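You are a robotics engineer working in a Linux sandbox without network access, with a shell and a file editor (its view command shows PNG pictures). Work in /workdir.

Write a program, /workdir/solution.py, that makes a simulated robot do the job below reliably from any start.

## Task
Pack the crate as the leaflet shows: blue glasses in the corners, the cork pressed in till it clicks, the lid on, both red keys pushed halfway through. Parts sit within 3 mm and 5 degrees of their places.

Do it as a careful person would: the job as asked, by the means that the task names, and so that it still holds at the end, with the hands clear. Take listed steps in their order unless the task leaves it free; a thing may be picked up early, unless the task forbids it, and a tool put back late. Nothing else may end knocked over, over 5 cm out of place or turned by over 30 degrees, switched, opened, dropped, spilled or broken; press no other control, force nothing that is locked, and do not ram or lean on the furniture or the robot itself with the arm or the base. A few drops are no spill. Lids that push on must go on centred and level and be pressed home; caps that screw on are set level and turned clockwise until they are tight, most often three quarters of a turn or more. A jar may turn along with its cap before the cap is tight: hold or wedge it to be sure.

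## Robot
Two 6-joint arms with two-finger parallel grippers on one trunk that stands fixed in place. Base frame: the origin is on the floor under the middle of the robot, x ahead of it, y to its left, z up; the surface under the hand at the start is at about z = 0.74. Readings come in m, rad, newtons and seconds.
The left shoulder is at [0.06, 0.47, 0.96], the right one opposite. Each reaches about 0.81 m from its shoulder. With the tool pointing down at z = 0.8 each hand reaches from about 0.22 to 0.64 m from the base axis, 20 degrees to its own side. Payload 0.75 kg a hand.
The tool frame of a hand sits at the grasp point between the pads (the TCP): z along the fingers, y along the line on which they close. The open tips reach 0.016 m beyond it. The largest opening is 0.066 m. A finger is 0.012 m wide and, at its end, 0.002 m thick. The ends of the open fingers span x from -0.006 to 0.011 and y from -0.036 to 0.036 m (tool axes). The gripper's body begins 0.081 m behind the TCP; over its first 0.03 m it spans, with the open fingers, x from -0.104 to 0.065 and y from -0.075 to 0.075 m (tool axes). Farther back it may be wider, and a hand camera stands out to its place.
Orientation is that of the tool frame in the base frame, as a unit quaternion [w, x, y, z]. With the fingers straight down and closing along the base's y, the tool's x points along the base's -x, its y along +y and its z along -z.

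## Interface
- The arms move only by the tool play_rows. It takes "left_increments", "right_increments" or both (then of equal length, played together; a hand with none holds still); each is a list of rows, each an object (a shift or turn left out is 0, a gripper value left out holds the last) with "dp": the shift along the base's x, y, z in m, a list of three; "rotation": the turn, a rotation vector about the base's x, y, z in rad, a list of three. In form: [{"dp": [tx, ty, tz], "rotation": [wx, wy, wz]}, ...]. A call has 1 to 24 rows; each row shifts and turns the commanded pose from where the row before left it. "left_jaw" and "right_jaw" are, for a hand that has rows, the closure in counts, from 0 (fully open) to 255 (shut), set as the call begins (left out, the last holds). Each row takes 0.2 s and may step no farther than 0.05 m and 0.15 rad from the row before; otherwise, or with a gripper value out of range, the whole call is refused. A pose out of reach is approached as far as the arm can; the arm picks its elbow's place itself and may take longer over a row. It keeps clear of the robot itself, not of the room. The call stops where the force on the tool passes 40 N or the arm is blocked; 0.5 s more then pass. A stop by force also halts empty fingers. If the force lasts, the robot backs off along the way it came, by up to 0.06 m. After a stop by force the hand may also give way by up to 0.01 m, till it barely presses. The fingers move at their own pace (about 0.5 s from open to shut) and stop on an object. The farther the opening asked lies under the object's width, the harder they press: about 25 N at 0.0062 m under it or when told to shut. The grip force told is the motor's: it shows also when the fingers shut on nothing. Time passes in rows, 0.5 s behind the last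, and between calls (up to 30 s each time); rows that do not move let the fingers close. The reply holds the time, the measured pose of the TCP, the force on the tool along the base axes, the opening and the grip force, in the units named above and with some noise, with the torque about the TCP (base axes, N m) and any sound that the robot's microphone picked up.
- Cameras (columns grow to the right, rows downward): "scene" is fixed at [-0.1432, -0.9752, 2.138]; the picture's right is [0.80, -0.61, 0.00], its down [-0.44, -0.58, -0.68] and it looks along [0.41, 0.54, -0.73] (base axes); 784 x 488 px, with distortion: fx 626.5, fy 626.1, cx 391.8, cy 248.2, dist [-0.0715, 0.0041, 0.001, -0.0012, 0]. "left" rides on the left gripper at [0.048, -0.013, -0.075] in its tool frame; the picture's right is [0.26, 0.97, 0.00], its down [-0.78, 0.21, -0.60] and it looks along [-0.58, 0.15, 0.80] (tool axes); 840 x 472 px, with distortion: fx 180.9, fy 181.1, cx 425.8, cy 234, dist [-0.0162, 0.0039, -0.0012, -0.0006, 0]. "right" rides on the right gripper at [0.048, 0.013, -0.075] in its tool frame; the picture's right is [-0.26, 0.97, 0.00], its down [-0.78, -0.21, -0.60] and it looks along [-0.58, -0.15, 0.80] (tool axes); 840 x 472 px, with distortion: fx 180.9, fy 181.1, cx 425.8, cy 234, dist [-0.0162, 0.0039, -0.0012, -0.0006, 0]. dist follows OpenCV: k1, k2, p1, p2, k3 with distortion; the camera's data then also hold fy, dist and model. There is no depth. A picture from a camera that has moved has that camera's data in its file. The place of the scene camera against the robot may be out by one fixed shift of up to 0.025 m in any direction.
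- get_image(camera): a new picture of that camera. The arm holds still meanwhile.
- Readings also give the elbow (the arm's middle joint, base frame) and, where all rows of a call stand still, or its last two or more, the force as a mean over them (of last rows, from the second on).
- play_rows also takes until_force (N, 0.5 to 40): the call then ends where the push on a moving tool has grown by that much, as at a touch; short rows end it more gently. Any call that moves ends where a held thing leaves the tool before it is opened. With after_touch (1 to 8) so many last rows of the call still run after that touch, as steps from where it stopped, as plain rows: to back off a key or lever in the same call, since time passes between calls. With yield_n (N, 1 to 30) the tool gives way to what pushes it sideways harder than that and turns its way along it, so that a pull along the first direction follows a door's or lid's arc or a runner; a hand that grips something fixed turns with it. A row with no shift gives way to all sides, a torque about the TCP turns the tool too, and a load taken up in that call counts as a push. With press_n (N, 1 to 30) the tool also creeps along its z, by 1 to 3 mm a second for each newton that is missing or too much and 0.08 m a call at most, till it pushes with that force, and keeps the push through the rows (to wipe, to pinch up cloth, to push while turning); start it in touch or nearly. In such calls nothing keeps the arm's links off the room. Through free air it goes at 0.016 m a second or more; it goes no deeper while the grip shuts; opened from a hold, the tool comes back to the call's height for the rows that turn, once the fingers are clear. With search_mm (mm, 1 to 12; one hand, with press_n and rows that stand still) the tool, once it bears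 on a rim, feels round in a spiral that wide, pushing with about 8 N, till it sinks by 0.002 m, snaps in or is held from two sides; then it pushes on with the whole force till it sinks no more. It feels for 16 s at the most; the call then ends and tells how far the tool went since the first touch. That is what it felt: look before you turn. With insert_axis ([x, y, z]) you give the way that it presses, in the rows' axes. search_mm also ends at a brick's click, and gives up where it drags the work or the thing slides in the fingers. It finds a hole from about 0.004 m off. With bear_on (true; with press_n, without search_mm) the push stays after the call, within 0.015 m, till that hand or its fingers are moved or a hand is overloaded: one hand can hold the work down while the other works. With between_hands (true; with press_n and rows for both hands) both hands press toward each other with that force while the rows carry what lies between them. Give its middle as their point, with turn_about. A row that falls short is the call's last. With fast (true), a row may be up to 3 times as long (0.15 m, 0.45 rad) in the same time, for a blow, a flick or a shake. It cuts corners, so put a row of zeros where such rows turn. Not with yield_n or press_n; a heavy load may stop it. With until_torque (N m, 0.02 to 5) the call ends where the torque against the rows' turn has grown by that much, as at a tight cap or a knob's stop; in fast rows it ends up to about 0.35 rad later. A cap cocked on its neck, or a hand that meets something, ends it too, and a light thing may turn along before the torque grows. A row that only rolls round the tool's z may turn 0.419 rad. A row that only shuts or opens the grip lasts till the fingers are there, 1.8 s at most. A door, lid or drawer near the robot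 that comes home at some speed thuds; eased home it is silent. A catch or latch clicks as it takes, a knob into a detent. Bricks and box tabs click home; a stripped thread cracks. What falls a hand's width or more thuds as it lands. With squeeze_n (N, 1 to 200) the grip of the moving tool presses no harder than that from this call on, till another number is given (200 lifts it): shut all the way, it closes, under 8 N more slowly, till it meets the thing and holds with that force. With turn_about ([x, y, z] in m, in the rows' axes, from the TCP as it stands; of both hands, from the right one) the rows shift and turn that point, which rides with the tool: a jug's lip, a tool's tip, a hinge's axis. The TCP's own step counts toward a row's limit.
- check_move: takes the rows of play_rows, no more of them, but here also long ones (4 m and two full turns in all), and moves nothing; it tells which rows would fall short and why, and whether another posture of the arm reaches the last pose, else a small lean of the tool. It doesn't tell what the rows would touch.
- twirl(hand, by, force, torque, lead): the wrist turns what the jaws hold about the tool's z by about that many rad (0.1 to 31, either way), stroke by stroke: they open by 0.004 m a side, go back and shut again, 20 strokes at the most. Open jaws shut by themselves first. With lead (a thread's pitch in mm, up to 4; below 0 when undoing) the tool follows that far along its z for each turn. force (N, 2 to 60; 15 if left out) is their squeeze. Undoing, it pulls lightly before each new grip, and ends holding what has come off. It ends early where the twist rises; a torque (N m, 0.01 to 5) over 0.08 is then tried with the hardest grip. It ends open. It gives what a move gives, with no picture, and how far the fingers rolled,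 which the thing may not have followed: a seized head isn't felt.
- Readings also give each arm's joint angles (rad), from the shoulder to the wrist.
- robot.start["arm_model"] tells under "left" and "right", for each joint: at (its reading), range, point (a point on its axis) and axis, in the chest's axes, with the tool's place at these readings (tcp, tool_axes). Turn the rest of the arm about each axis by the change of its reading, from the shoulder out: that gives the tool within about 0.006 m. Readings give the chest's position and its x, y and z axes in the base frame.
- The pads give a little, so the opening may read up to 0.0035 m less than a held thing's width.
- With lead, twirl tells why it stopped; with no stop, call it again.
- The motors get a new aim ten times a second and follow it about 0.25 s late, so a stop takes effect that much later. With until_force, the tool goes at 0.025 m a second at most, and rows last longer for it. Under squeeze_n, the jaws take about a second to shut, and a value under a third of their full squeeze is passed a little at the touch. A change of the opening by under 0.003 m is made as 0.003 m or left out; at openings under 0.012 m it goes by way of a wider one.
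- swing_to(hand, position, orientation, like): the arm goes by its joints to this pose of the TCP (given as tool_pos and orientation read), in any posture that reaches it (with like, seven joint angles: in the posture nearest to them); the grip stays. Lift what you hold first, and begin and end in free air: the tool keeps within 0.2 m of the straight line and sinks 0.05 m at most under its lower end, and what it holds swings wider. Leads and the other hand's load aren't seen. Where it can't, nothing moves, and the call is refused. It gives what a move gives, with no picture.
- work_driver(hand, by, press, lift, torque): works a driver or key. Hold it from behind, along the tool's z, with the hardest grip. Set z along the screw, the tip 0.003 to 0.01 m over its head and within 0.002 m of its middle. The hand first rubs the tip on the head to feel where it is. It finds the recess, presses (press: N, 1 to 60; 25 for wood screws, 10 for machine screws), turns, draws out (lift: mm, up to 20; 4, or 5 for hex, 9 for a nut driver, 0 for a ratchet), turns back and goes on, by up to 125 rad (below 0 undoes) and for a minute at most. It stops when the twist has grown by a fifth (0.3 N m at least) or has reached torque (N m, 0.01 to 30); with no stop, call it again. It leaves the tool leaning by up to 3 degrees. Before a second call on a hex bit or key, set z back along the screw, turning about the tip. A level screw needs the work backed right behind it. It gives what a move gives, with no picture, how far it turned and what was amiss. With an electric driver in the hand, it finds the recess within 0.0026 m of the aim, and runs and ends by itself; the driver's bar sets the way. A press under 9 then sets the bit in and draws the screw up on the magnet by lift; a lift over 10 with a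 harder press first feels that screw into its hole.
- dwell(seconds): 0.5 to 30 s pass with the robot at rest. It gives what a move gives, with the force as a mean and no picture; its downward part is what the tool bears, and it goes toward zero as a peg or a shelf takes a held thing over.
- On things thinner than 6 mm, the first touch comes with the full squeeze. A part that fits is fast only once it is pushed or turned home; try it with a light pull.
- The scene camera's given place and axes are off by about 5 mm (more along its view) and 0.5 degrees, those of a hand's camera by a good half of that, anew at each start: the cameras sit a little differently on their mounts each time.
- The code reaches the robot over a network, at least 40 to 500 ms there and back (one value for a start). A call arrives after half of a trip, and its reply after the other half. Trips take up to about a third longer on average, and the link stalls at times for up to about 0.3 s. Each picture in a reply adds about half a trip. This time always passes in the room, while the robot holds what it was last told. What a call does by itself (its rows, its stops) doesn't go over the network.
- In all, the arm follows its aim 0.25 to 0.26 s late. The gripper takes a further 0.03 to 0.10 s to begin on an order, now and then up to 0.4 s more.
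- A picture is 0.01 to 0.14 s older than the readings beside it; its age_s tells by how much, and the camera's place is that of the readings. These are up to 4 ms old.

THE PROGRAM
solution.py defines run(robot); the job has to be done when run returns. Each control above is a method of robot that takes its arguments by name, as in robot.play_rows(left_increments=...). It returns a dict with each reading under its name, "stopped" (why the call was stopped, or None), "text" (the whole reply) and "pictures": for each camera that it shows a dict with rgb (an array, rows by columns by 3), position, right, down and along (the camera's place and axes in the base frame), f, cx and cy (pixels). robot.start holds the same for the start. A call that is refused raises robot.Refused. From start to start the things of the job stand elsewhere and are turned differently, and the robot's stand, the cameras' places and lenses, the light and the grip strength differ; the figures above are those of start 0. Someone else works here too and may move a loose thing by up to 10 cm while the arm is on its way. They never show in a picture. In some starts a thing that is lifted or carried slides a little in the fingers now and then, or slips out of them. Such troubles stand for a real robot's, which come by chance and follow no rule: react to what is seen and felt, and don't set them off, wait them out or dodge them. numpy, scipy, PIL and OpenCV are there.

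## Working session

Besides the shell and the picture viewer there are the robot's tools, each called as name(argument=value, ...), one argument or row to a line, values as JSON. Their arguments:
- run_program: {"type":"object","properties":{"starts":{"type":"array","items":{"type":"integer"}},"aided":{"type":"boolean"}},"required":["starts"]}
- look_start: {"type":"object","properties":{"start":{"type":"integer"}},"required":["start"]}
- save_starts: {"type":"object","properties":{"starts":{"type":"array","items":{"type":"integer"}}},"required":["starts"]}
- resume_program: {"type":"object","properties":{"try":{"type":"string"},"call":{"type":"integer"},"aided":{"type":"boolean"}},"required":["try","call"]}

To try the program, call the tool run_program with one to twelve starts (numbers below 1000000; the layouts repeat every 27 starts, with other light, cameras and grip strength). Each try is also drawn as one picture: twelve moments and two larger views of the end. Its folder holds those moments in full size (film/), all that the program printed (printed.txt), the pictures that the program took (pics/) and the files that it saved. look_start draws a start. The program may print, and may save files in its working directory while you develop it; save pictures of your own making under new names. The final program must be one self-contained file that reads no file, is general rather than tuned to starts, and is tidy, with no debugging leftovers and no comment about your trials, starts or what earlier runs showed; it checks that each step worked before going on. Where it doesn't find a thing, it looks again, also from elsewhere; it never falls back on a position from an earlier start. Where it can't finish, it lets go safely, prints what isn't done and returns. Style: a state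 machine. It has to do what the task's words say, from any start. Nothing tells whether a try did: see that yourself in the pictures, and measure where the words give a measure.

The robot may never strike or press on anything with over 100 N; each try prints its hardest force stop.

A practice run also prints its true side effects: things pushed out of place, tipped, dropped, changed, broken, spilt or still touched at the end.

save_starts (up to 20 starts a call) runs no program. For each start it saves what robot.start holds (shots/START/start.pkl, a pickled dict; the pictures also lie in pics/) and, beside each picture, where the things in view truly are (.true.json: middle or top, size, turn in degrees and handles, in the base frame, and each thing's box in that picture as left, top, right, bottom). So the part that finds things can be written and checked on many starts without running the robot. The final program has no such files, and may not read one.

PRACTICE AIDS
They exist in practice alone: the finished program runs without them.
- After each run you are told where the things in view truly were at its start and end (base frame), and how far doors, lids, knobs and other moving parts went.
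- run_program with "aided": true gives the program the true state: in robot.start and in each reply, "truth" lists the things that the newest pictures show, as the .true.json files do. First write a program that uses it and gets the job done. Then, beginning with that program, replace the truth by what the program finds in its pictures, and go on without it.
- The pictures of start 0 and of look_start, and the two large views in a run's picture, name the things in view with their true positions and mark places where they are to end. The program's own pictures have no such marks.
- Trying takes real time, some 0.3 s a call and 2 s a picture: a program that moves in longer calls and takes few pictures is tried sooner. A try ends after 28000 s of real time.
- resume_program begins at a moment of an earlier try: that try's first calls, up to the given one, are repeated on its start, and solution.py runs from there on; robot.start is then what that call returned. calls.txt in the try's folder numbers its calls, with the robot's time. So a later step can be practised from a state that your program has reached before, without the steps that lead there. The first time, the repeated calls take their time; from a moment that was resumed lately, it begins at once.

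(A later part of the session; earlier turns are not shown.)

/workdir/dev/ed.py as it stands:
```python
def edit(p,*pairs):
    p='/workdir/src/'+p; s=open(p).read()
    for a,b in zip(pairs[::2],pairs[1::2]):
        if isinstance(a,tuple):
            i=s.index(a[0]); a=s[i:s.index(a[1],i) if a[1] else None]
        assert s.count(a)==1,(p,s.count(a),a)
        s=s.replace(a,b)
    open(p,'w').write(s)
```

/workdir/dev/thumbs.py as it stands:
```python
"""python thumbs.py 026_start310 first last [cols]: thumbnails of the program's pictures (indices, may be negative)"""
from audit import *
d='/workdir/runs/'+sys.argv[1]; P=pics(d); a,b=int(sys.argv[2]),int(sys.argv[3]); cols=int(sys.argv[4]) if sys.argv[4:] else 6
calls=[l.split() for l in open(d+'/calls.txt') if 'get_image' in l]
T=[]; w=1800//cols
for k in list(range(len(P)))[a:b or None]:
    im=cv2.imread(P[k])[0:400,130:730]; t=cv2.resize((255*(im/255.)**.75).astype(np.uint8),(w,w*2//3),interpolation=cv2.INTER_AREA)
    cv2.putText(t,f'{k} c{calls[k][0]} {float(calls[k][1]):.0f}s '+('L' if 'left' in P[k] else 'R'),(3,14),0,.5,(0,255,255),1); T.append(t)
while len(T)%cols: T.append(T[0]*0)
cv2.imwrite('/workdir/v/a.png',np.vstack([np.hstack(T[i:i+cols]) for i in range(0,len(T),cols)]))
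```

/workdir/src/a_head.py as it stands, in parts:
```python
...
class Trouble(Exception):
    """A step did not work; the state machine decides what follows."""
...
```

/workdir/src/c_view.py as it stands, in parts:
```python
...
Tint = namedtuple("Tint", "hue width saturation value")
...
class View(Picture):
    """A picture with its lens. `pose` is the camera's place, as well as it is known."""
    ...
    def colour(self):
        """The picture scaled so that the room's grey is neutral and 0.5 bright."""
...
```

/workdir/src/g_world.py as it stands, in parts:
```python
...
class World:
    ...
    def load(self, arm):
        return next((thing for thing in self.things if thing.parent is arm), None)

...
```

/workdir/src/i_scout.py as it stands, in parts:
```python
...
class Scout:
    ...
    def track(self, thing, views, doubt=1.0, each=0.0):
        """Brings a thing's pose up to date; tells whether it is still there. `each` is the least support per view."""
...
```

View /workdir/v/a.png

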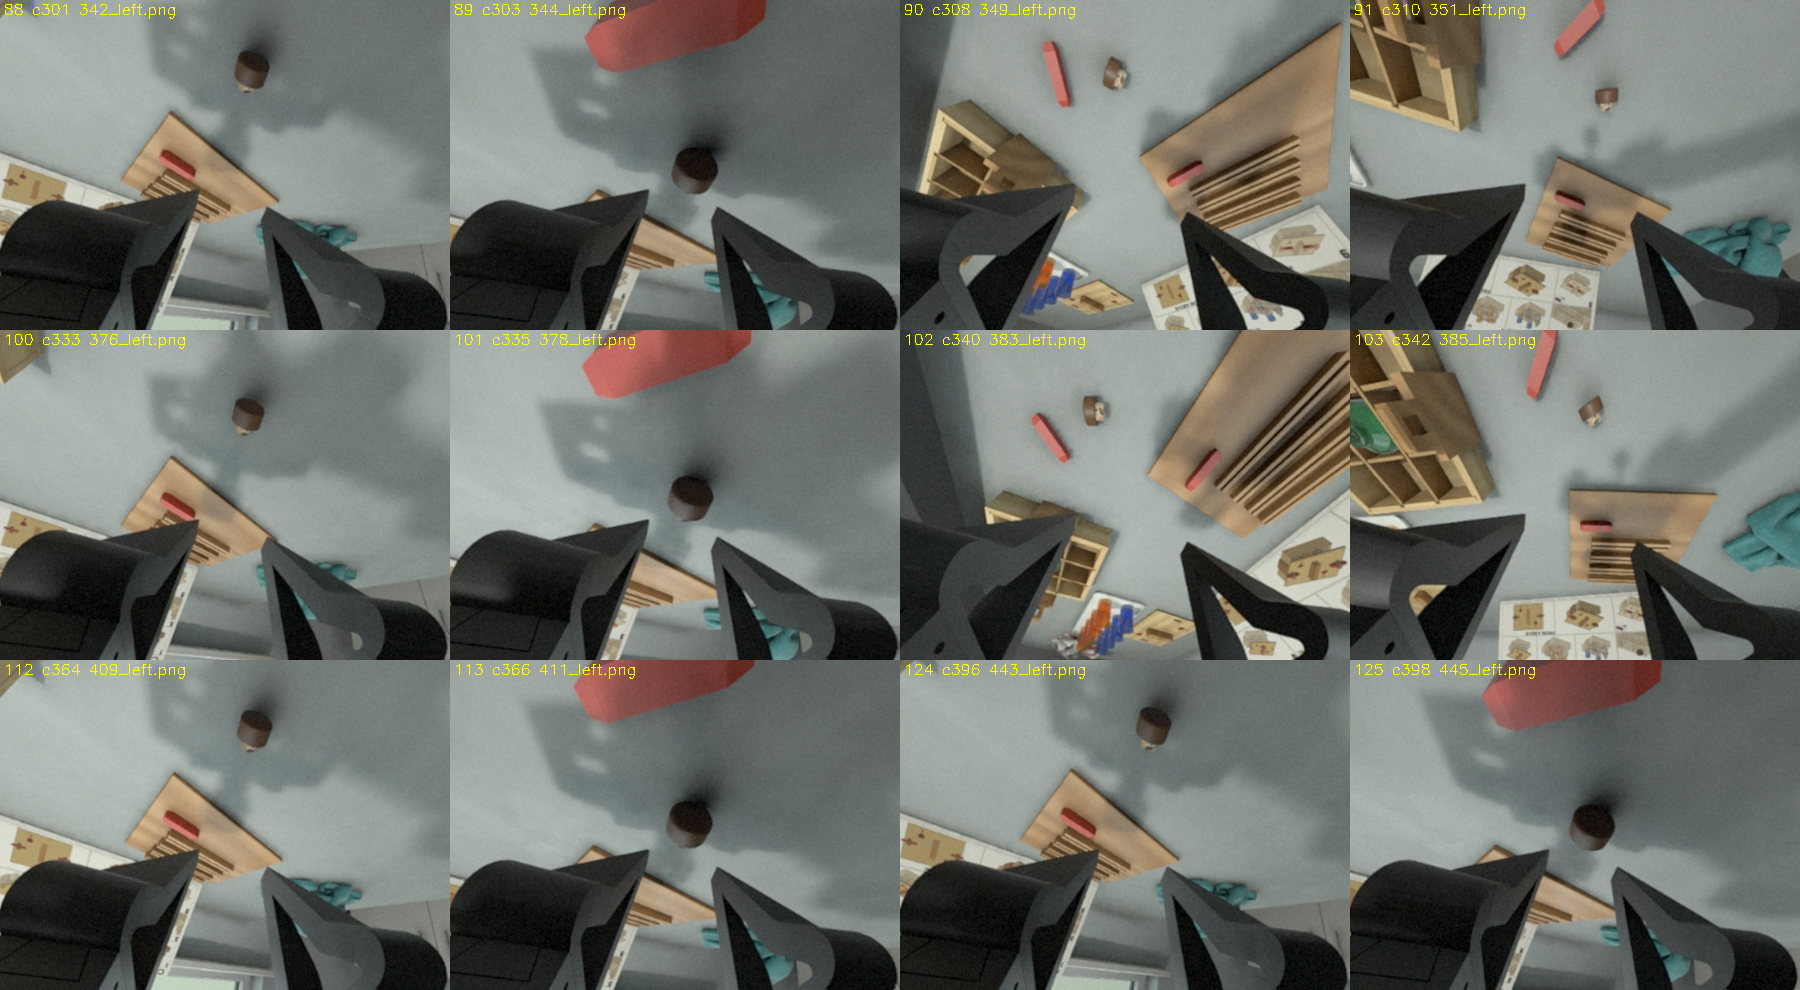

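```bash
cd /workdir; grep -n "BROWN" src/*.py | head; grep -n "class View" -A75 src/c_view.py; grep -n "    def match" -A34 src/g_world.py
```

```text
src/g_world.py:3:WOOD, BROWN = Tint(29, 14, 0.27, 0.12), Tint(19, 18, 0.14, 0.08)
src/g_world.py:71:    cork = Kind("cork", CORK, BROWN, 0, [49, 90], 4 * DEG, (0.63, 0.7))
src/g_world.py:204:        vivid, width = 0.4 if kind.tint is BROWN else 1, 2 * int(kind.shape.radius / self.CELL) + 13
38:class View(Picture):
39-    """A picture with its lens. `pose` is the camera's place, as well as it is known."""
40-
41-    def __init__(self, data):
42-        self.rgb = np.asarray(data["rgb"])
43-        self.focal = np.array([data["f"], data.get("fy", data["f"])], float)
44-        self.centre = np.array([data["cx"], data["cy"]], float)
45-        self.lens = np.array(data.get("dist", np.zeros(5)), float)
46-        u, _, v = np.linalg.svd(np.array([data["right"], data["down"], data["along"]], float).T)
47-        self.pose = frame(data["position"], u @ v)
48-        self.limits = np.array(self.rgb.shape[1::-1]) - 1
49-        self.screens = []
50-
51-    @property
52-    @lru_cache(maxsize=6)
53-    def colour(self):
54-        """The picture scaled so that the room's grey is neutral and 0.5 bright."""
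55-        colour = self.rgb.astype(np.float32)
56-        few = colour[::6, ::6].reshape(-1, 3)
57-        grey = np.ones(3)
58-        for spread in (0.3, 0.2, 0.12):
59-            scaled = few / grey * grey.mean()
60-            top = scaled.max(1) + 1
61-            plain = scaled[top - scaled.min(1) < spread * top]
62-            if len(plain) > 50:
63-                light = plain.sum(1)
64-                low, high = np.percentile(light, (60, 90))
65-                grey = plain[(light >= low) & (light <= high)].mean(0) * grey / grey.mean()
66-        return cv2.GaussianBlur(colour * (0.5 / grey).astype(np.float32), (0, 0), 0.6)
67-
68-    def project(self, points):
69-        """Pixels of points given in the camera's axes."""
70-        depth = np.maximum(points[..., 2], 1e-4)
71-        x, y = (points[..., 0] / depth).clip(-4, 4), (points[..., 1] / depth).clip(-4, 4)
72-        k1, k2, p1, p2, k3 = self.lens.tolist()
73-        r2 = x * x + y * y
74-        radial = 1 + r2 * (k1 + r2 * (k2 + r2 * k3))
75-        u = x * radial + 2 * p1 * x * y + p2 * (r2 + 2 * x * x)
76-        v = y * radial + p1 * (r2 + 2 * y * y) + 2 * p2 * x * y
77-        return np.stack([u * float(self.focal[0]) + float(self.centre[0]),
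78-                         v * float(self.focal[1]) + float(self.centre[1])], -1)
79-
80-    def shows(self, points, others=()):
81-        """Which points, in the camera's axes, lie in the picture and not behind the hands or other shapes."""
82-        pixels = self.project(points)
83-        good = (points[:, 2] > 0.01) & (pixels >= 3).all(1) & (pixels <= self.limits - 3).all(1)
84-        for shapes, margin in ((self.screens, 1.2 * MM), (others, -0.25 * MM)):
85-            for shape, pose in shapes:
86-                back = inverse(pose)
87-                good[good] = ~shape.hides(back[:3, 3], apply(back, points[good]), margin)
88-        return good
89-
90-
91-class Trace:
92-    """Points along the visible edges of a shape in one view, and the picture's edges near them."""
93-
94-    def __init__(self, view, shape, seen, others=(), spacing=5.0):
95-        """`seen` is the shape's pose in the camera's axes; `others` are shapes with such poses."""
96-        self.view, self.shape = view, shape
97-        eye = inverse(seen)[:3, 3]
98-        edges = shape.outline(eye)
99-        lengths = np.linalg.norm(edges[:, 1] - edges[:, 0], axis=1)
100-        ranges = np.linalg.norm(edges.mean(1) - eye, axis=1)
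101-        counts = np.clip(np.round(lengths / ranges * view.focal[0] / spacing), lengths > 0, 40).astype(int)
102-        index = np.repeat(np.arange(len(edges)), counts)
103-        share = (np.arange(len(index)) - (np.cumsum(counts) - counts)[index] + 0.5) / counts[index]
104-        points = edges[index, 0] + share[:, None] * (edges[index, 1] - edges[index, 0])
105-        good = view.shows(apply(seen, points), others)
106-        if shape.opaque:
107-            good[good] = ~shape.hides(eye, points[good], -0.25 * MM)
108-        self.index, self.share, self.points = index[good], share[good], points[good]
109-        self.ahead = self.points + 0.5 * MM * unit(edges[self.index, 1] - edges[self.index, 0])
110-        self.count = len(self.points)
111-
112-    def locate(self, seen):
113-        self.origin = self.view.project(apply(seen, self.points))
274:    def match(self, kind, pose, views, spread, others, most=4):
275-        """Fits a thing near a pose to the views that show it best."""
276-        centre = frame(apply(pose, kind.shape.middle))
277-        sights = []
278-        for view in views:
279-            back, share = inverse(view.pose), shown(view, kind.shape, pose, others)
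280-            if share > 0.15:
281-                sight = view, kind.shape, back @ centre, inverse(centre) @ pose, in_view(view, others)
282-                sights.append((share / size(centre[:3, 3] - view.pose[:3, 3]) ** 2, sight))
283-        sights = [sight for _, sight in sorted(sights, key=lambda entry: -entry[0])[:most]]
284-        if not sights:
285-            return Match(pose, 0.0, 0.0, 0, [], 0.0, [])
286-        fit = refit(sights, 1.5 * spread, hunt(sights, spread, kind.tint, 300)[[0, 6]], (4, 2.5, 2))
287-        pose = centre @ nudge(fit.x) @ inverse(centre) @ pose
288-        tint, sights = 1.0, [(view, outer @ nudge(fit.x) @ inner, around) for view, _, outer, inner, around in sights]
289-        if kind.tint:
290-            patches = [(Patch(view, kind.shape, kind.tint, seen, around), seen) for view, seen, around in sights]
291-            tint = np.average([patch.means(seen[None])[0][0] for patch, seen in patches],
292-                              weights=[patch.share + 1e-6 for patch, _ in patches])
293-        pale = paleness(*sights[0]) if kind.shape is CORK and tilt_of(pose) > 135 * DEG else 0.0
294-        return Match(pose, fit.support, tint, fit.count, [view for view, _, _ in sights], pale, fit.supports)
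295-
296-    def tumbled(self, thing, views, spread, others):
297-        """Matches of a small round thing about where it is, in every way that it can come to rest."""
298-        kind, level, ground = thing.kind, foot(thing.shape, thing.pose), self.ground(thing.middle)
299-        spot = *thing.middle[:2], ground if abs(level - ground) < 6 * MM else level
300-        tilt = (8 if self.under(thing.middle) is self.one(Kinds.crate) else 2) * DEG
301-        lying = [flat(*spot, yaw) @ rest for rest in kind.rests[1:] for yaw in np.arange(8) * np.pi / 4]
302-        wide = np.r_[spread[:3], tilt, tilt, 12 * DEG]
303-        matches = sorted((self.match(kind, pose, views, wide, others) for pose in lying), key=merit)
304-        matches = [self.match(kind, match.pose, views, wide / 2, others) for match in matches[-3:]]
305-        return matches + [self.match(kind, pose, views, np.r_[wide[:5], 0.1 * DEG], others)
306-                          for pose in kind.guesses(flat(*spot))]
307-
308-    def dropped(self, kind, views):
```

```bash
cd /workdir; sed -n 1,37p src/c_view.py; grep -n "class Patch" -A30 src/c_view.py; cd dev; cat > k13.py <<'E'
from l3 import *
import cv2,json
d='/workdir/runs/035_start326/pics/'
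for n,(u,v) in (('342_left',(452,70)),('344_left',(445,170)),('378_left',(440,168)),('411_left',(439,165)),('349_left',(413,73))):
    J=json.load(open(d+n+'.json')); rgb=cv2.imread(d+n+'.png')[...,::-1].copy()
    view=View(dict(J,rgb=rgb)); c=view.colour[v-14:v+15,u-14:u+15]
    yy,xx=np.mgrid[-14:15,-14:15]; m=xx**2+yy**2<=(14 if n!='349_left' else 6)**2
    hsv=cv2.cvtColor(c,cv2.COLOR_RGB2HSV)[m]
    print(n,'rgb',rgb[v-14:v+15,u-14:u+15][m].mean(0),'hue',np.percentile((hsv[:,0]+180)%360-180,(10,50,90)),'sat%',np.percentile(hsv[:,1]*100,(10,50,90)),'val%',np.percentile(hsv[:,2]*100,(10,50,90)))
E
python k13.py
```

```text
# ---------------------------------------------------------------- pictures


Tint = namedtuple("Tint", "hue width saturation value")


class Picture:
    """Colours, and the fields that are worked out from them."""

    def __init__(self, colour):
        self.colour = colour

    def sample(self, pixels, image=None):
        """Colours at an array of rows by columns of pixels."""
        pixels = pixels.astype(np.float32)
        image = self.colour if image is None else image
        return cv2.remap(image, pixels[..., 0], pixels[..., 1], cv2.INTER_LINEAR, borderMode=cv2.BORDER_REPLICATE)

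    @lru_cache(maxsize=8)
    def stain(self, tint):
        """How much each pixel has a tint, from 0 to 1."""
        hue, saturation, value = cv2.split(cv2.cvtColor(self.colour, cv2.COLOR_RGB2HSV))
        match = np.minimum.reduce([(tint.width - abs(wrap(hue - tint.hue, 360))) / (0.4 * tint.width),
                                   (saturation - tint.saturation) / 0.12, (value - tint.value) / 0.04])
        return (match + 0.5).clip(0, 1).astype(np.float32)

    @lru_cache(maxsize=22)
    def grain(self, blur):
        """The direction of the picture's edges as a doubled angle, blurred."""
        if blur:
            return cv2.GaussianBlur(self.grain(0), (0, 0), blur) * max(1.0, 0.8 * blur)
        level = cv2.transform(self.colour, np.array([[1 / 3, 1 / 3, 1 / 3, 0.12]]))
        dx, dy = (cv2.Sobel(self.colour, -1, *order, scale=1 / 8) for order in ((1, 0), (0, 1)))
        xx, yy, xy = (cv2.transform(both, np.ones((1, 3))) for both in (dx * dx, dy * dy, dx * dy))
        return np.dstack([xx - yy, 2 * xy]) / (xx + yy + (0.05 * level) ** 2)[..., None]


159:class Patch:
160-    """Points that should have a shape's tint in one view, and points round it that should not."""
161-
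162-    def __init__(self, view, shape, tint, seen, others=()):
163-        self.view, self.image = view, view.stain(tint)
164-        inner, outer = shape.cloud
165-        eye = inverse(seen)[:3, 3]
166-        outer = outer[~shape.hides(eye, eye + 3 * (outer - eye), 0.006 * size(eye))][:70]
167-        self.inner, self.outer = (points[view.shows(apply(seen, points), others)] for points in (inner, outer))
168-        self.share = len(self.inner) / len(inner)
169-
170-    def means(self, poses):
171-        """The mean tint inside and outside, for many poses at once."""
172-        return [self.view.sample(self.view.project(spread_out(poses, points)), self.image).mean(1)
173-                if len(points) > 3 else np.zeros(len(poses)) for points in (self.inner, self.outer)]
174-
175-
176-def spread_out(poses, points):
177-    """The points under each of many poses."""
178-    return (points @ poses[:, :3, :3].transpose(0, 2, 1) + poses[:, None, :3, 3]).astype(np.float32)
179-
180-
181-def hunt(sights, spread, tint=None, count=500):
182-    """Searches for the six numbers x at which shapes best match pictures; gives a few, best first.
183-
184-    A sight is (view, shape, outer, inner, others): the shape's pose in the camera's axes is outer x inner.
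185-    """
186-    random = np.random.default_rng(count)
187-    traces = [(Trace(view, shape, outer @ inner, others, 9.0), outer, inner)
188-              for view, shape, outer, inner, others in sights]
189-    traces = [entry for entry in traces if entry[0].count >= 3]
342_left rgb [38.5 30.4 23.7] hue [15.1 20.8 26.9] sat% [27.4 43.8 54.2] val% [ 6.8 14.6 23.9]
344_left rgb [18.3 13.8 11. ] hue [ 8.8 17.7 25.6] sat% [25.5 53.  64.3] val% [ 4.   5.1 18.1]
378_left rgb [28.3 23.2 19.1] hue [10.  19.1 27.2] sat% [16.7 48.4 58.9] val% [ 5.4  6.6 23.7]
411_left rgb [22.5 18.1 15. ] hue [ 8.5 17.7 25.7] sat% [18.1 50.5 63.2] val% [ 4.3  5.3 22.1]
349_left rgb [108.   88.4  71.6] hue [15.3 19.2 24.1] sat% [27.6 34.9 48.5] val% [35.9 43.7 50.1]
```

```bash
cd /workdir; python - <<'E'
L=[l.split() for l in open('runs/035_start330/calls.txt')]
print(len(L)); print([ (l[0],l[1],' '.join(l[3:])[:90]) for l in L if len(l)>4][:6])
import glob,json,os
for p in sorted(glob.glob('runs/035_start330/pics/*'))[:0]: print(p)
E
ls runs/035_start330/film; python dev/audit.py 035 | tail -3; cp v/a.png v/b.png
```

```text
751
[]
00_0s.png
01_44s.png
02_86s.png
03_162s.png
04_234s.png
05_332s.png
06_458s.png
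07_637s.png
08_878s.png
09_1031s.png
10_1208s.png
11_1370s.png
```

View /workdir/runs/035_start330/film.png

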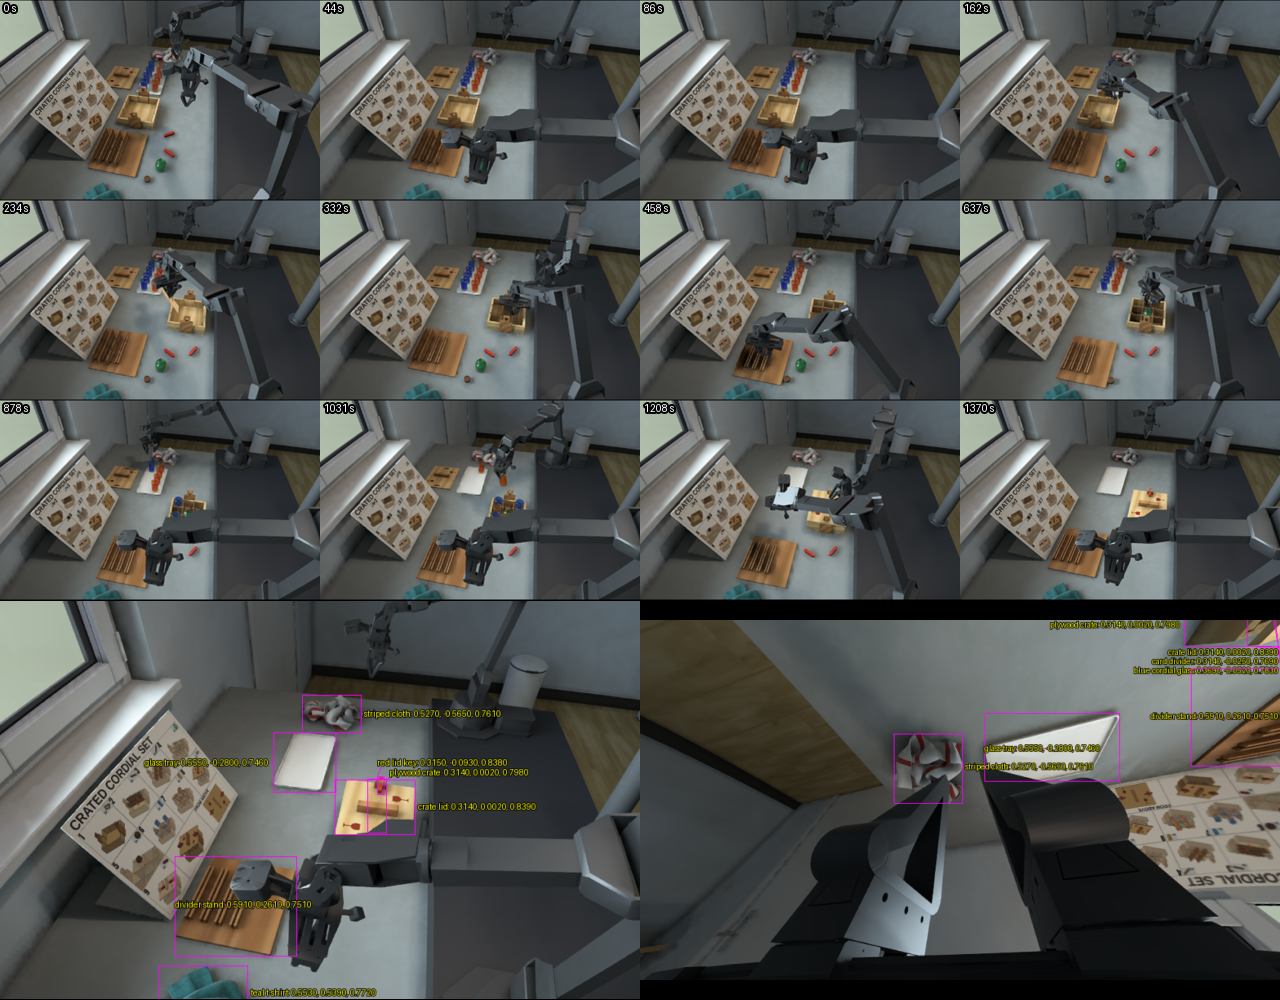

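```bash
cd /workdir; python dev/thumbs.py 035_start330 -54 0 9; python - <<'E'
L=[l.split() for l in open('/workdir/runs/035_start330/calls.txt')]
print(' '.join(l[0]+':'+l[3][0]+('%.0f'%(float(l[1])-float(p[1]))) for p,l in zip(L[560:670],L[561:671])))
E
```

```text
562:p1 563:p1 564:p2 565:p2 566:g0 567:p2 568:p6 569:p2 570:p2 571:g0 572:p2 573:g0 574:p2 575:p1 576:p1 577:p1 578:p2 579:p2 580:p2 581:p5 582:g0 583:p2 584:p3 585:g0 586:p2 587:p1 588:p1 589:p1 590:p2 591:p2 592:g0 593:p2 594:s1 595:p4 596:g0 597:p5 598:p5 599:g0 600:p13 601:p5 602:p2 603:g0 604:p2 605:g0 606:p2 607:p1 608:p1 609:p1 610:p2 611:p2 612:p2 613:p4 614:p2 615:p1 616:p5 617:p3 618:g0 619:p4 620:g0 621:p4 622:g0 623:p3 624:g0 625:p5 626:p6 627:p5 628:g0 629:g0 630:p2 631:g0 632:g0 633:p2 634:p1 635:p1 636:p1 637:p1 638:p1 639:p1 640:p1 641:p1 642:g0 643:g0 644:p2 645:p2 646:p2 647:g0 648:g0 649:p2 650:s1 651:p5 652:p4 653:p2 654:g0 655:p3 656:g0 657:p2 658:p1 659:p1 660:p1 661:p2 662:p2 663:p2 664:p4 665:p6 666:p1 667:g0 668:g0 669:p2 670:g0 671:g0
```

View /workdir/v/a.png

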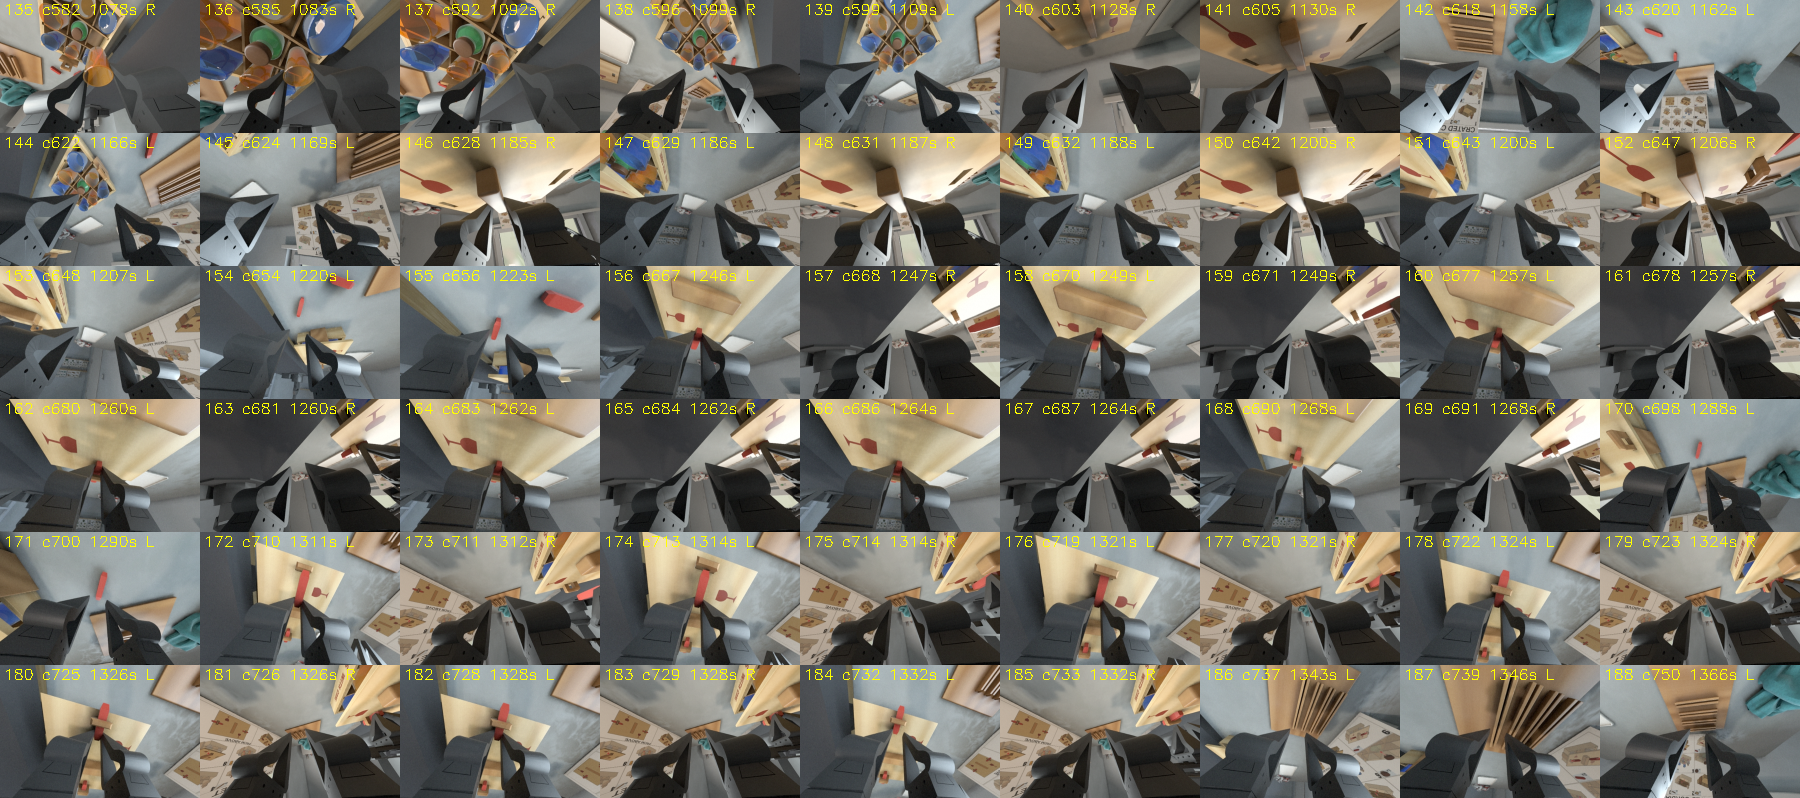

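```bash
cd /workdir && sed -n 1,12p src/g_world.py && grep -n "is not where it was" -B22 -A22 src/j_job.py | sed -n 1,90p
```

```text
# ---------------------------------------------------------------- what stands on the table

WOOD, BROWN = Tint(29, 14, 0.27, 0.12), Tint(19, 18, 0.14, 0.08)
RED, GREEN = Tint(3, 11, 0.38, 0.15), Tint(130, 22, 0.3, 0.1)
BLUE, ORANGE = Tint(228, 22, 0.25, 0.15), Tint(22, 14, 0.42, 0.25)


def resting(shape, degrees):
    """The pose in which a shape, tipped about its y axis, touches a level top with its middle over the origin."""
    pose = frame(rotation=about_y(degrees * DEG))
    return shifted(pose, -apply(pose, shape.middle) * (1, 1, 0) - apply(pose, shape.vertices)[:, 2].min() * EZ)

242-    # -- states: taking and moving
243-
244-    def side_views(self):
245-        """Views of a fallen divider from elsewhere; the hand that takes it cannot judge its tilt alone."""
246-        if self.plan.thing.parent in self.arms:
247-            return [self.pilot.look(self.plan.thing.parent)]
248-        return list(self.searched) if self.plan.grasp.edgewise else []
249-
250-    def approach(self):
251-        """Comes down over the thing, and looks at it twice on the way."""
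252-        arm, thing, grasp = self.plan.arm, self.plan.thing, self.plan.grasp
253-        tool, views = thing.pose @ grasp.pose, self.side_views()
254-        note("take", thing.kind.name, arm.hand, round(self.plan.cost, 1), thing.middle / MM, "lean", round(np.arccos(min(-tool[2, 2], 1)) / DEG), "stretch", round(arm.stretch(tool), 3), "to", self.plan.goal[:3, 3] / MM)
255-        if thing.parent not in self.arms:
256-            self.pilot.park(arm.other)
257-        self.pilot.travel(arm, shifted(tool, 0.06 * upward(tool)), False)
258-        arm.jaws(grasp.opening)
259-        for doubt in (1.0, 0.6):
260-            if doubt < 1:
261-                arm.line(shifted(tool, 0.03 * upward(tool)))
262-            views.append(self.pilot.look(arm))
263-            if not self.scout.track(thing, views, doubt, 0.33):
264:                raise Trouble(f"the {thing.kind.name} is not where it was")
265-            tool, expected = thing.pose @ grasp.pose, tool
266-            if size(difference(tool, expected)[3:]) > 30 * DEG or np.isinf(self.planner.pick(arm, thing, grasp)):
267-                return self.choose
268-        return self.grip
269-
270-    def grip(self):
271-        arm, thing, grasp = self.plan.arm, self.plan.thing, self.plan.grasp
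272-        tool, source, former = thing.pose @ grasp.pose, thing.parent, thing.grasp
273-        arm.line(shifted(tool, 6 * MM * upward(tool)), 0.008)
274-        arm.creep(shifted(tool, -FEEL * EZ * grasp.edgewise), PAD, 1.5 * MM)
275-        miss = difference(inverse(arm.pose) @ tool @ frame(PAD), frame(PAD))
276-        arm.jaws(0, grasp.edgewise)
277-        note("  shut", miss / U, "opening", round(arm.opening / MM, 1), arm.force)
278-        if not arm.grips(grasp.width):
279-            self.planner.shunned.append((arm, tool))
280-            if thing.kind.tight or self.planner.shunned[1:] and thing.shape.radius < 0.05:
281-                self.world.forget(thing)
282-            arm.jaws(grasp.opening)
283-            raise Trouble(f"the fingers missed the {thing.kind.name}")
284-        thing.origin = thing.pose
285-        thing.local = frame(PAD) @ nudge(miss * (1, 0, 1, 0, 1, 0)) @ frame(-PAD) @ grasp.held
286-        thing.parent, thing.grasp, arm.heard = arm, grasp, ""
--
291-            source.line(source.pose @ frame(-0.05 * EZ), 0.01)
292-        if source is self.crate and self.plan.place:
293-            arm.line(shifted(arm.pose, self.entry), 0.006, free=False)
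294-        arm.line(shifted(arm.pose, 0.025 * upward(arm.pose)), 0.008)
295-        return self.carry if self.plan.place else self.put_down
296-
297-    def let_go(self):
298-        arm = self.plan.arm
299-        arm.jaws(release_opening(self.plan.grasp, self.plan.place))
300-        self.retreat = None
301-        arm.line(shifted(arm.pose, 0.03 * upward(arm.pose)), 0.008)
302-
303-    def drag(self):
304-        """Slides a thing over the table."""
305-        arm, thing = self.plan.arm, self.plan.thing
306-        for stop in self.way if thing is self.crate else [self.plan.goal]:
307-            arm.line(shifted(stop @ inverse(thing.local), 1 * MM * EZ), 0.008, free=False)
308-        thing.put(levelled(thing.pose))
309-        if thing.kind is Kinds.rack:
310-            self.drawn += difference(thing.pose, thing.origin)[:3] * (1, 1, 0)
311-        self.let_go()
312-        if not self.scout.track(thing, self.pilot.look_at(arm, thing.middle, 0.24), 4):
313:            raise Trouble(f"the {thing.kind.name} is not where it was put")
314-        thing.put(levelled(thing.pose))
315-        if thing is self.crate and len(self.scout.calibration.landmarks) < 2:
316-            self.scout.recalibrate(thing)
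317-            if self.world.missing(self.todo):
318-                return self.search
319-        return self.choose
320-
321-    def put_down(self):
322-        """Sets the thing in hand on the table; a goal in the air is where the other hand takes it."""
323-        arm, thing, goal = self.plan.arm, self.plan.thing, self.plan.goal
324-        tool = goal @ inverse(thing.local)
325-        self.pilot.park(arm.other)
326-        self.pilot.travel(arm, tool)
327-        if goal[2, 3] > CRUISE:
328-            return self.choose
329-        arm.line(shifted(tool, 0.012 * EZ))
330-        arm.creep(tool, thing.local[:3, 3], 4 * MM)
331-        note("  down", difference(goal, thing.pose) / U, arm.opening / MM, arm.force)
332-        thing.put(squared(thing.kind, settled(goal)))
333-        self.let_go()
334-        if not self.scout.track(thing, [self.pilot.look(arm)], 1.5):
```

```bash
cd /workdir && cmp solution.py bak/solution_ctx13_a.py && echo same; wc -l solution.py src/*; ls dev | tr '\n' ' '
```

```text
same
  2402 solution.py
   100 src/a_head.py
   108 src/b_shape.py
   251 src/c_view.py
   138 src/d_models.py
   235 src/e_arm.py
    68 src/f_calib.py
   363 src/g_world.py
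   342 src/h_plan.py
   261 src/i_scout.py
   536 src/j_job.py
  4804 total
```

```bash
cd /workdir && cat > dev/e95.py <<'EOF'
from ed import edit
edit('g_world.py', "Tint(19, 18, 0.14, 0.08)", "Tint(19, 18, 0.14, 0.025)")
edit('j_job.py', """            if not self.scout.track(thing, views, doubt, 0.33):
                raise Trouble(f"the {thing.kind.name} is not where it was")
""", """            if not self.scout.track(thing, views, doubt, 0.33):
                self.planner.shunned += [(arm, tool)] * (self.troubles > 0)
                if doubt == 1 or self.troubles < 3:  # the closer look may lie in the hand's shadow
                    raise Trouble(f"the {thing.kind.name} is not where it was")
""")
EOF
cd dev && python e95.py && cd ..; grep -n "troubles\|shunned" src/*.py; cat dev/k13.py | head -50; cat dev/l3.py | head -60
```

```text
src/h_plan.py:143:        self.shunned = []  # arms and tool poses with which a grasp has failed
src/h_plan.py:181:            failures = sum(other is arm and size(difference(pose, tool)[3:]) < 25 * DEG for other, pose in self.shunned)
src/j_job.py:4:PATIENCE = 8  # troubles in a row before giving up
src/j_job.py:19:        self.troubles = self.redone = self.moves = 0  # since a place was last filled
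src/j_job.py:32:                self.troubles += 1
src/j_job.py:34:                if self.troubles >= PATIENCE:
src/j_job.py:35:                    self.state = self.give_up if self.troubles < PATIENCE + 3 else None
src/j_job.py:49:        views = self.scout.survey(self.troubles * (-1) ** self.troubles * 12 * DEG)
src/j_job.py:51:        self.crate, self.troubles = self.world.one(Kinds.crate), 0
src/j_job.py:77:        free, views, self.scout.effort = [arm for arm in self.arms if not self.world.load(arm)], [], self.troubles
src/j_job.py:78:        spot, turned = self.plan and self.plan.thing.middle, self.troubles // 2 * (-1) ** self.troubles * 12 * DEG
src/j_job.py:81:            views += self.scout.look_round(arm, spot, turned) if self.plan and self.troubles else []
src/j_job.py:85:        if free and (not views or self.troubles > 1 or lacking):
src/j_job.py:225:        regrip = loads and self.troubles > 2 and not place.kind.tight
src/j_job.py:264:                self.planner.shunned += [(arm, tool)] * (self.troubles > 0)
src/j_job.py:265:                if doubt == 1 or self.troubles < 3:  # the closer look may lie in the hand's shadow
src/j_job.py:281:            self.planner.shunned.append((arm, tool))
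src/j_job.py:282:            if thing.kind.tight or self.planner.shunned[1:] and thing.shape.radius < 0.05:
src/j_job.py:497:            self.troubles = self.redone = self.moves = 0
src/j_job.py:498:            self.planner.shunned = []
from l3 import *
import cv2,json
d='/workdir/runs/035_start326/pics/'
for n,(u,v) in (('342_left',(452,70)),('344_left',(445,170)),('378_left',(440,168)),('411_left',(439,165)),('349_left',(413,73))):
    J=json.load(open(d+n+'.json')); rgb=cv2.imread(d+n+'.png')[...,::-1].copy()
    view=View(dict(J,rgb=rgb)); c=view.colour[v-14:v+15,u-14:u+15]
    yy,xx=np.mgrid[-14:15,-14:15]; m=xx**2+yy**2<=(14 if n!='349_left' else 6)**2
    hsv=cv2.cvtColor(c,cv2.COLOR_RGB2HSV)[m]
    print(n,'rgb',rgb[v-14:v+15,u-14:u+15][m].mean(0),'hue',np.percentile((hsv[:,0]+180)%360-180,(10,50,90)),'sat%',np.percentile(hsv[:,1]*100,(10,50,90)),'val%',np.percentile(hsv[:,2]*100,(10,50,90)))
from rp import *
import rp,sys
np.set_printoptions(precision=1,suppress=True,linewidth=200)
def views_after(run,n,state='search'):
    job,robot=resume(run,n,state); views=[]
    for a in job.arms: a.gentle=False
    L=robot.L; i=n-robot.off+1
    nxt=min([int(os.path.basename(p).split('_')[0]) for p in glob.glob(f'/workdir/runs/{run}/ck/*.pkl') if int(os.path.basename(p).split('_')[0])>n]+[10**6])
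    while robot.n<nxt and i<len(L):
        nm,k,r=L[i]; i+=1
        if nm=='get_image': views.append(job.pilot.look(job.arms[HANDS.index(k['camera'])]))
        else:
            robot.n+=1
            for a in job.arms:
                if a.hand+'_tool_pos' in r: a._read(r)
    return job,robot,views
if __name__=='__main__':
  for run,n in (('017_start51',400),('017_start51',517),('017_start51',539),('017_start51',579),('017_start46',190)):
    job,robot,views=views_after(run,n); w=job.world
    w.things=[t for t in w.things if not isinstance(t.parent,Arm)]
    print(run,n,len(views),[ (t['name'],t['centre'],t['yaw'],t['tilt']) for t in robot.truth if t['tilt'] not in(0,180)])
    t0=time.time()
    job.scout.take_stock(views); job.scout.find_missing(job.todo,views); print('missing',{k.name:c for k,c in w.missing(job.todo).items()},time.time()-t0)
    job.scout.find_fallen(job.todo,views); print('missing',{k.name:c for k,c in w.missing(job.todo).items()},time.time()-t0)
    try:
        job.choose(); p=job.plan; print('PLAN',p.cost,p.arm.hand,p.thing.kind.name,p.thing.middle,p.goal[:3,3],tilt_of(p.goal)/DEG,bool(p.place),time.time()-t0)
    except Trouble as e: print('TROUBLE',e)
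```

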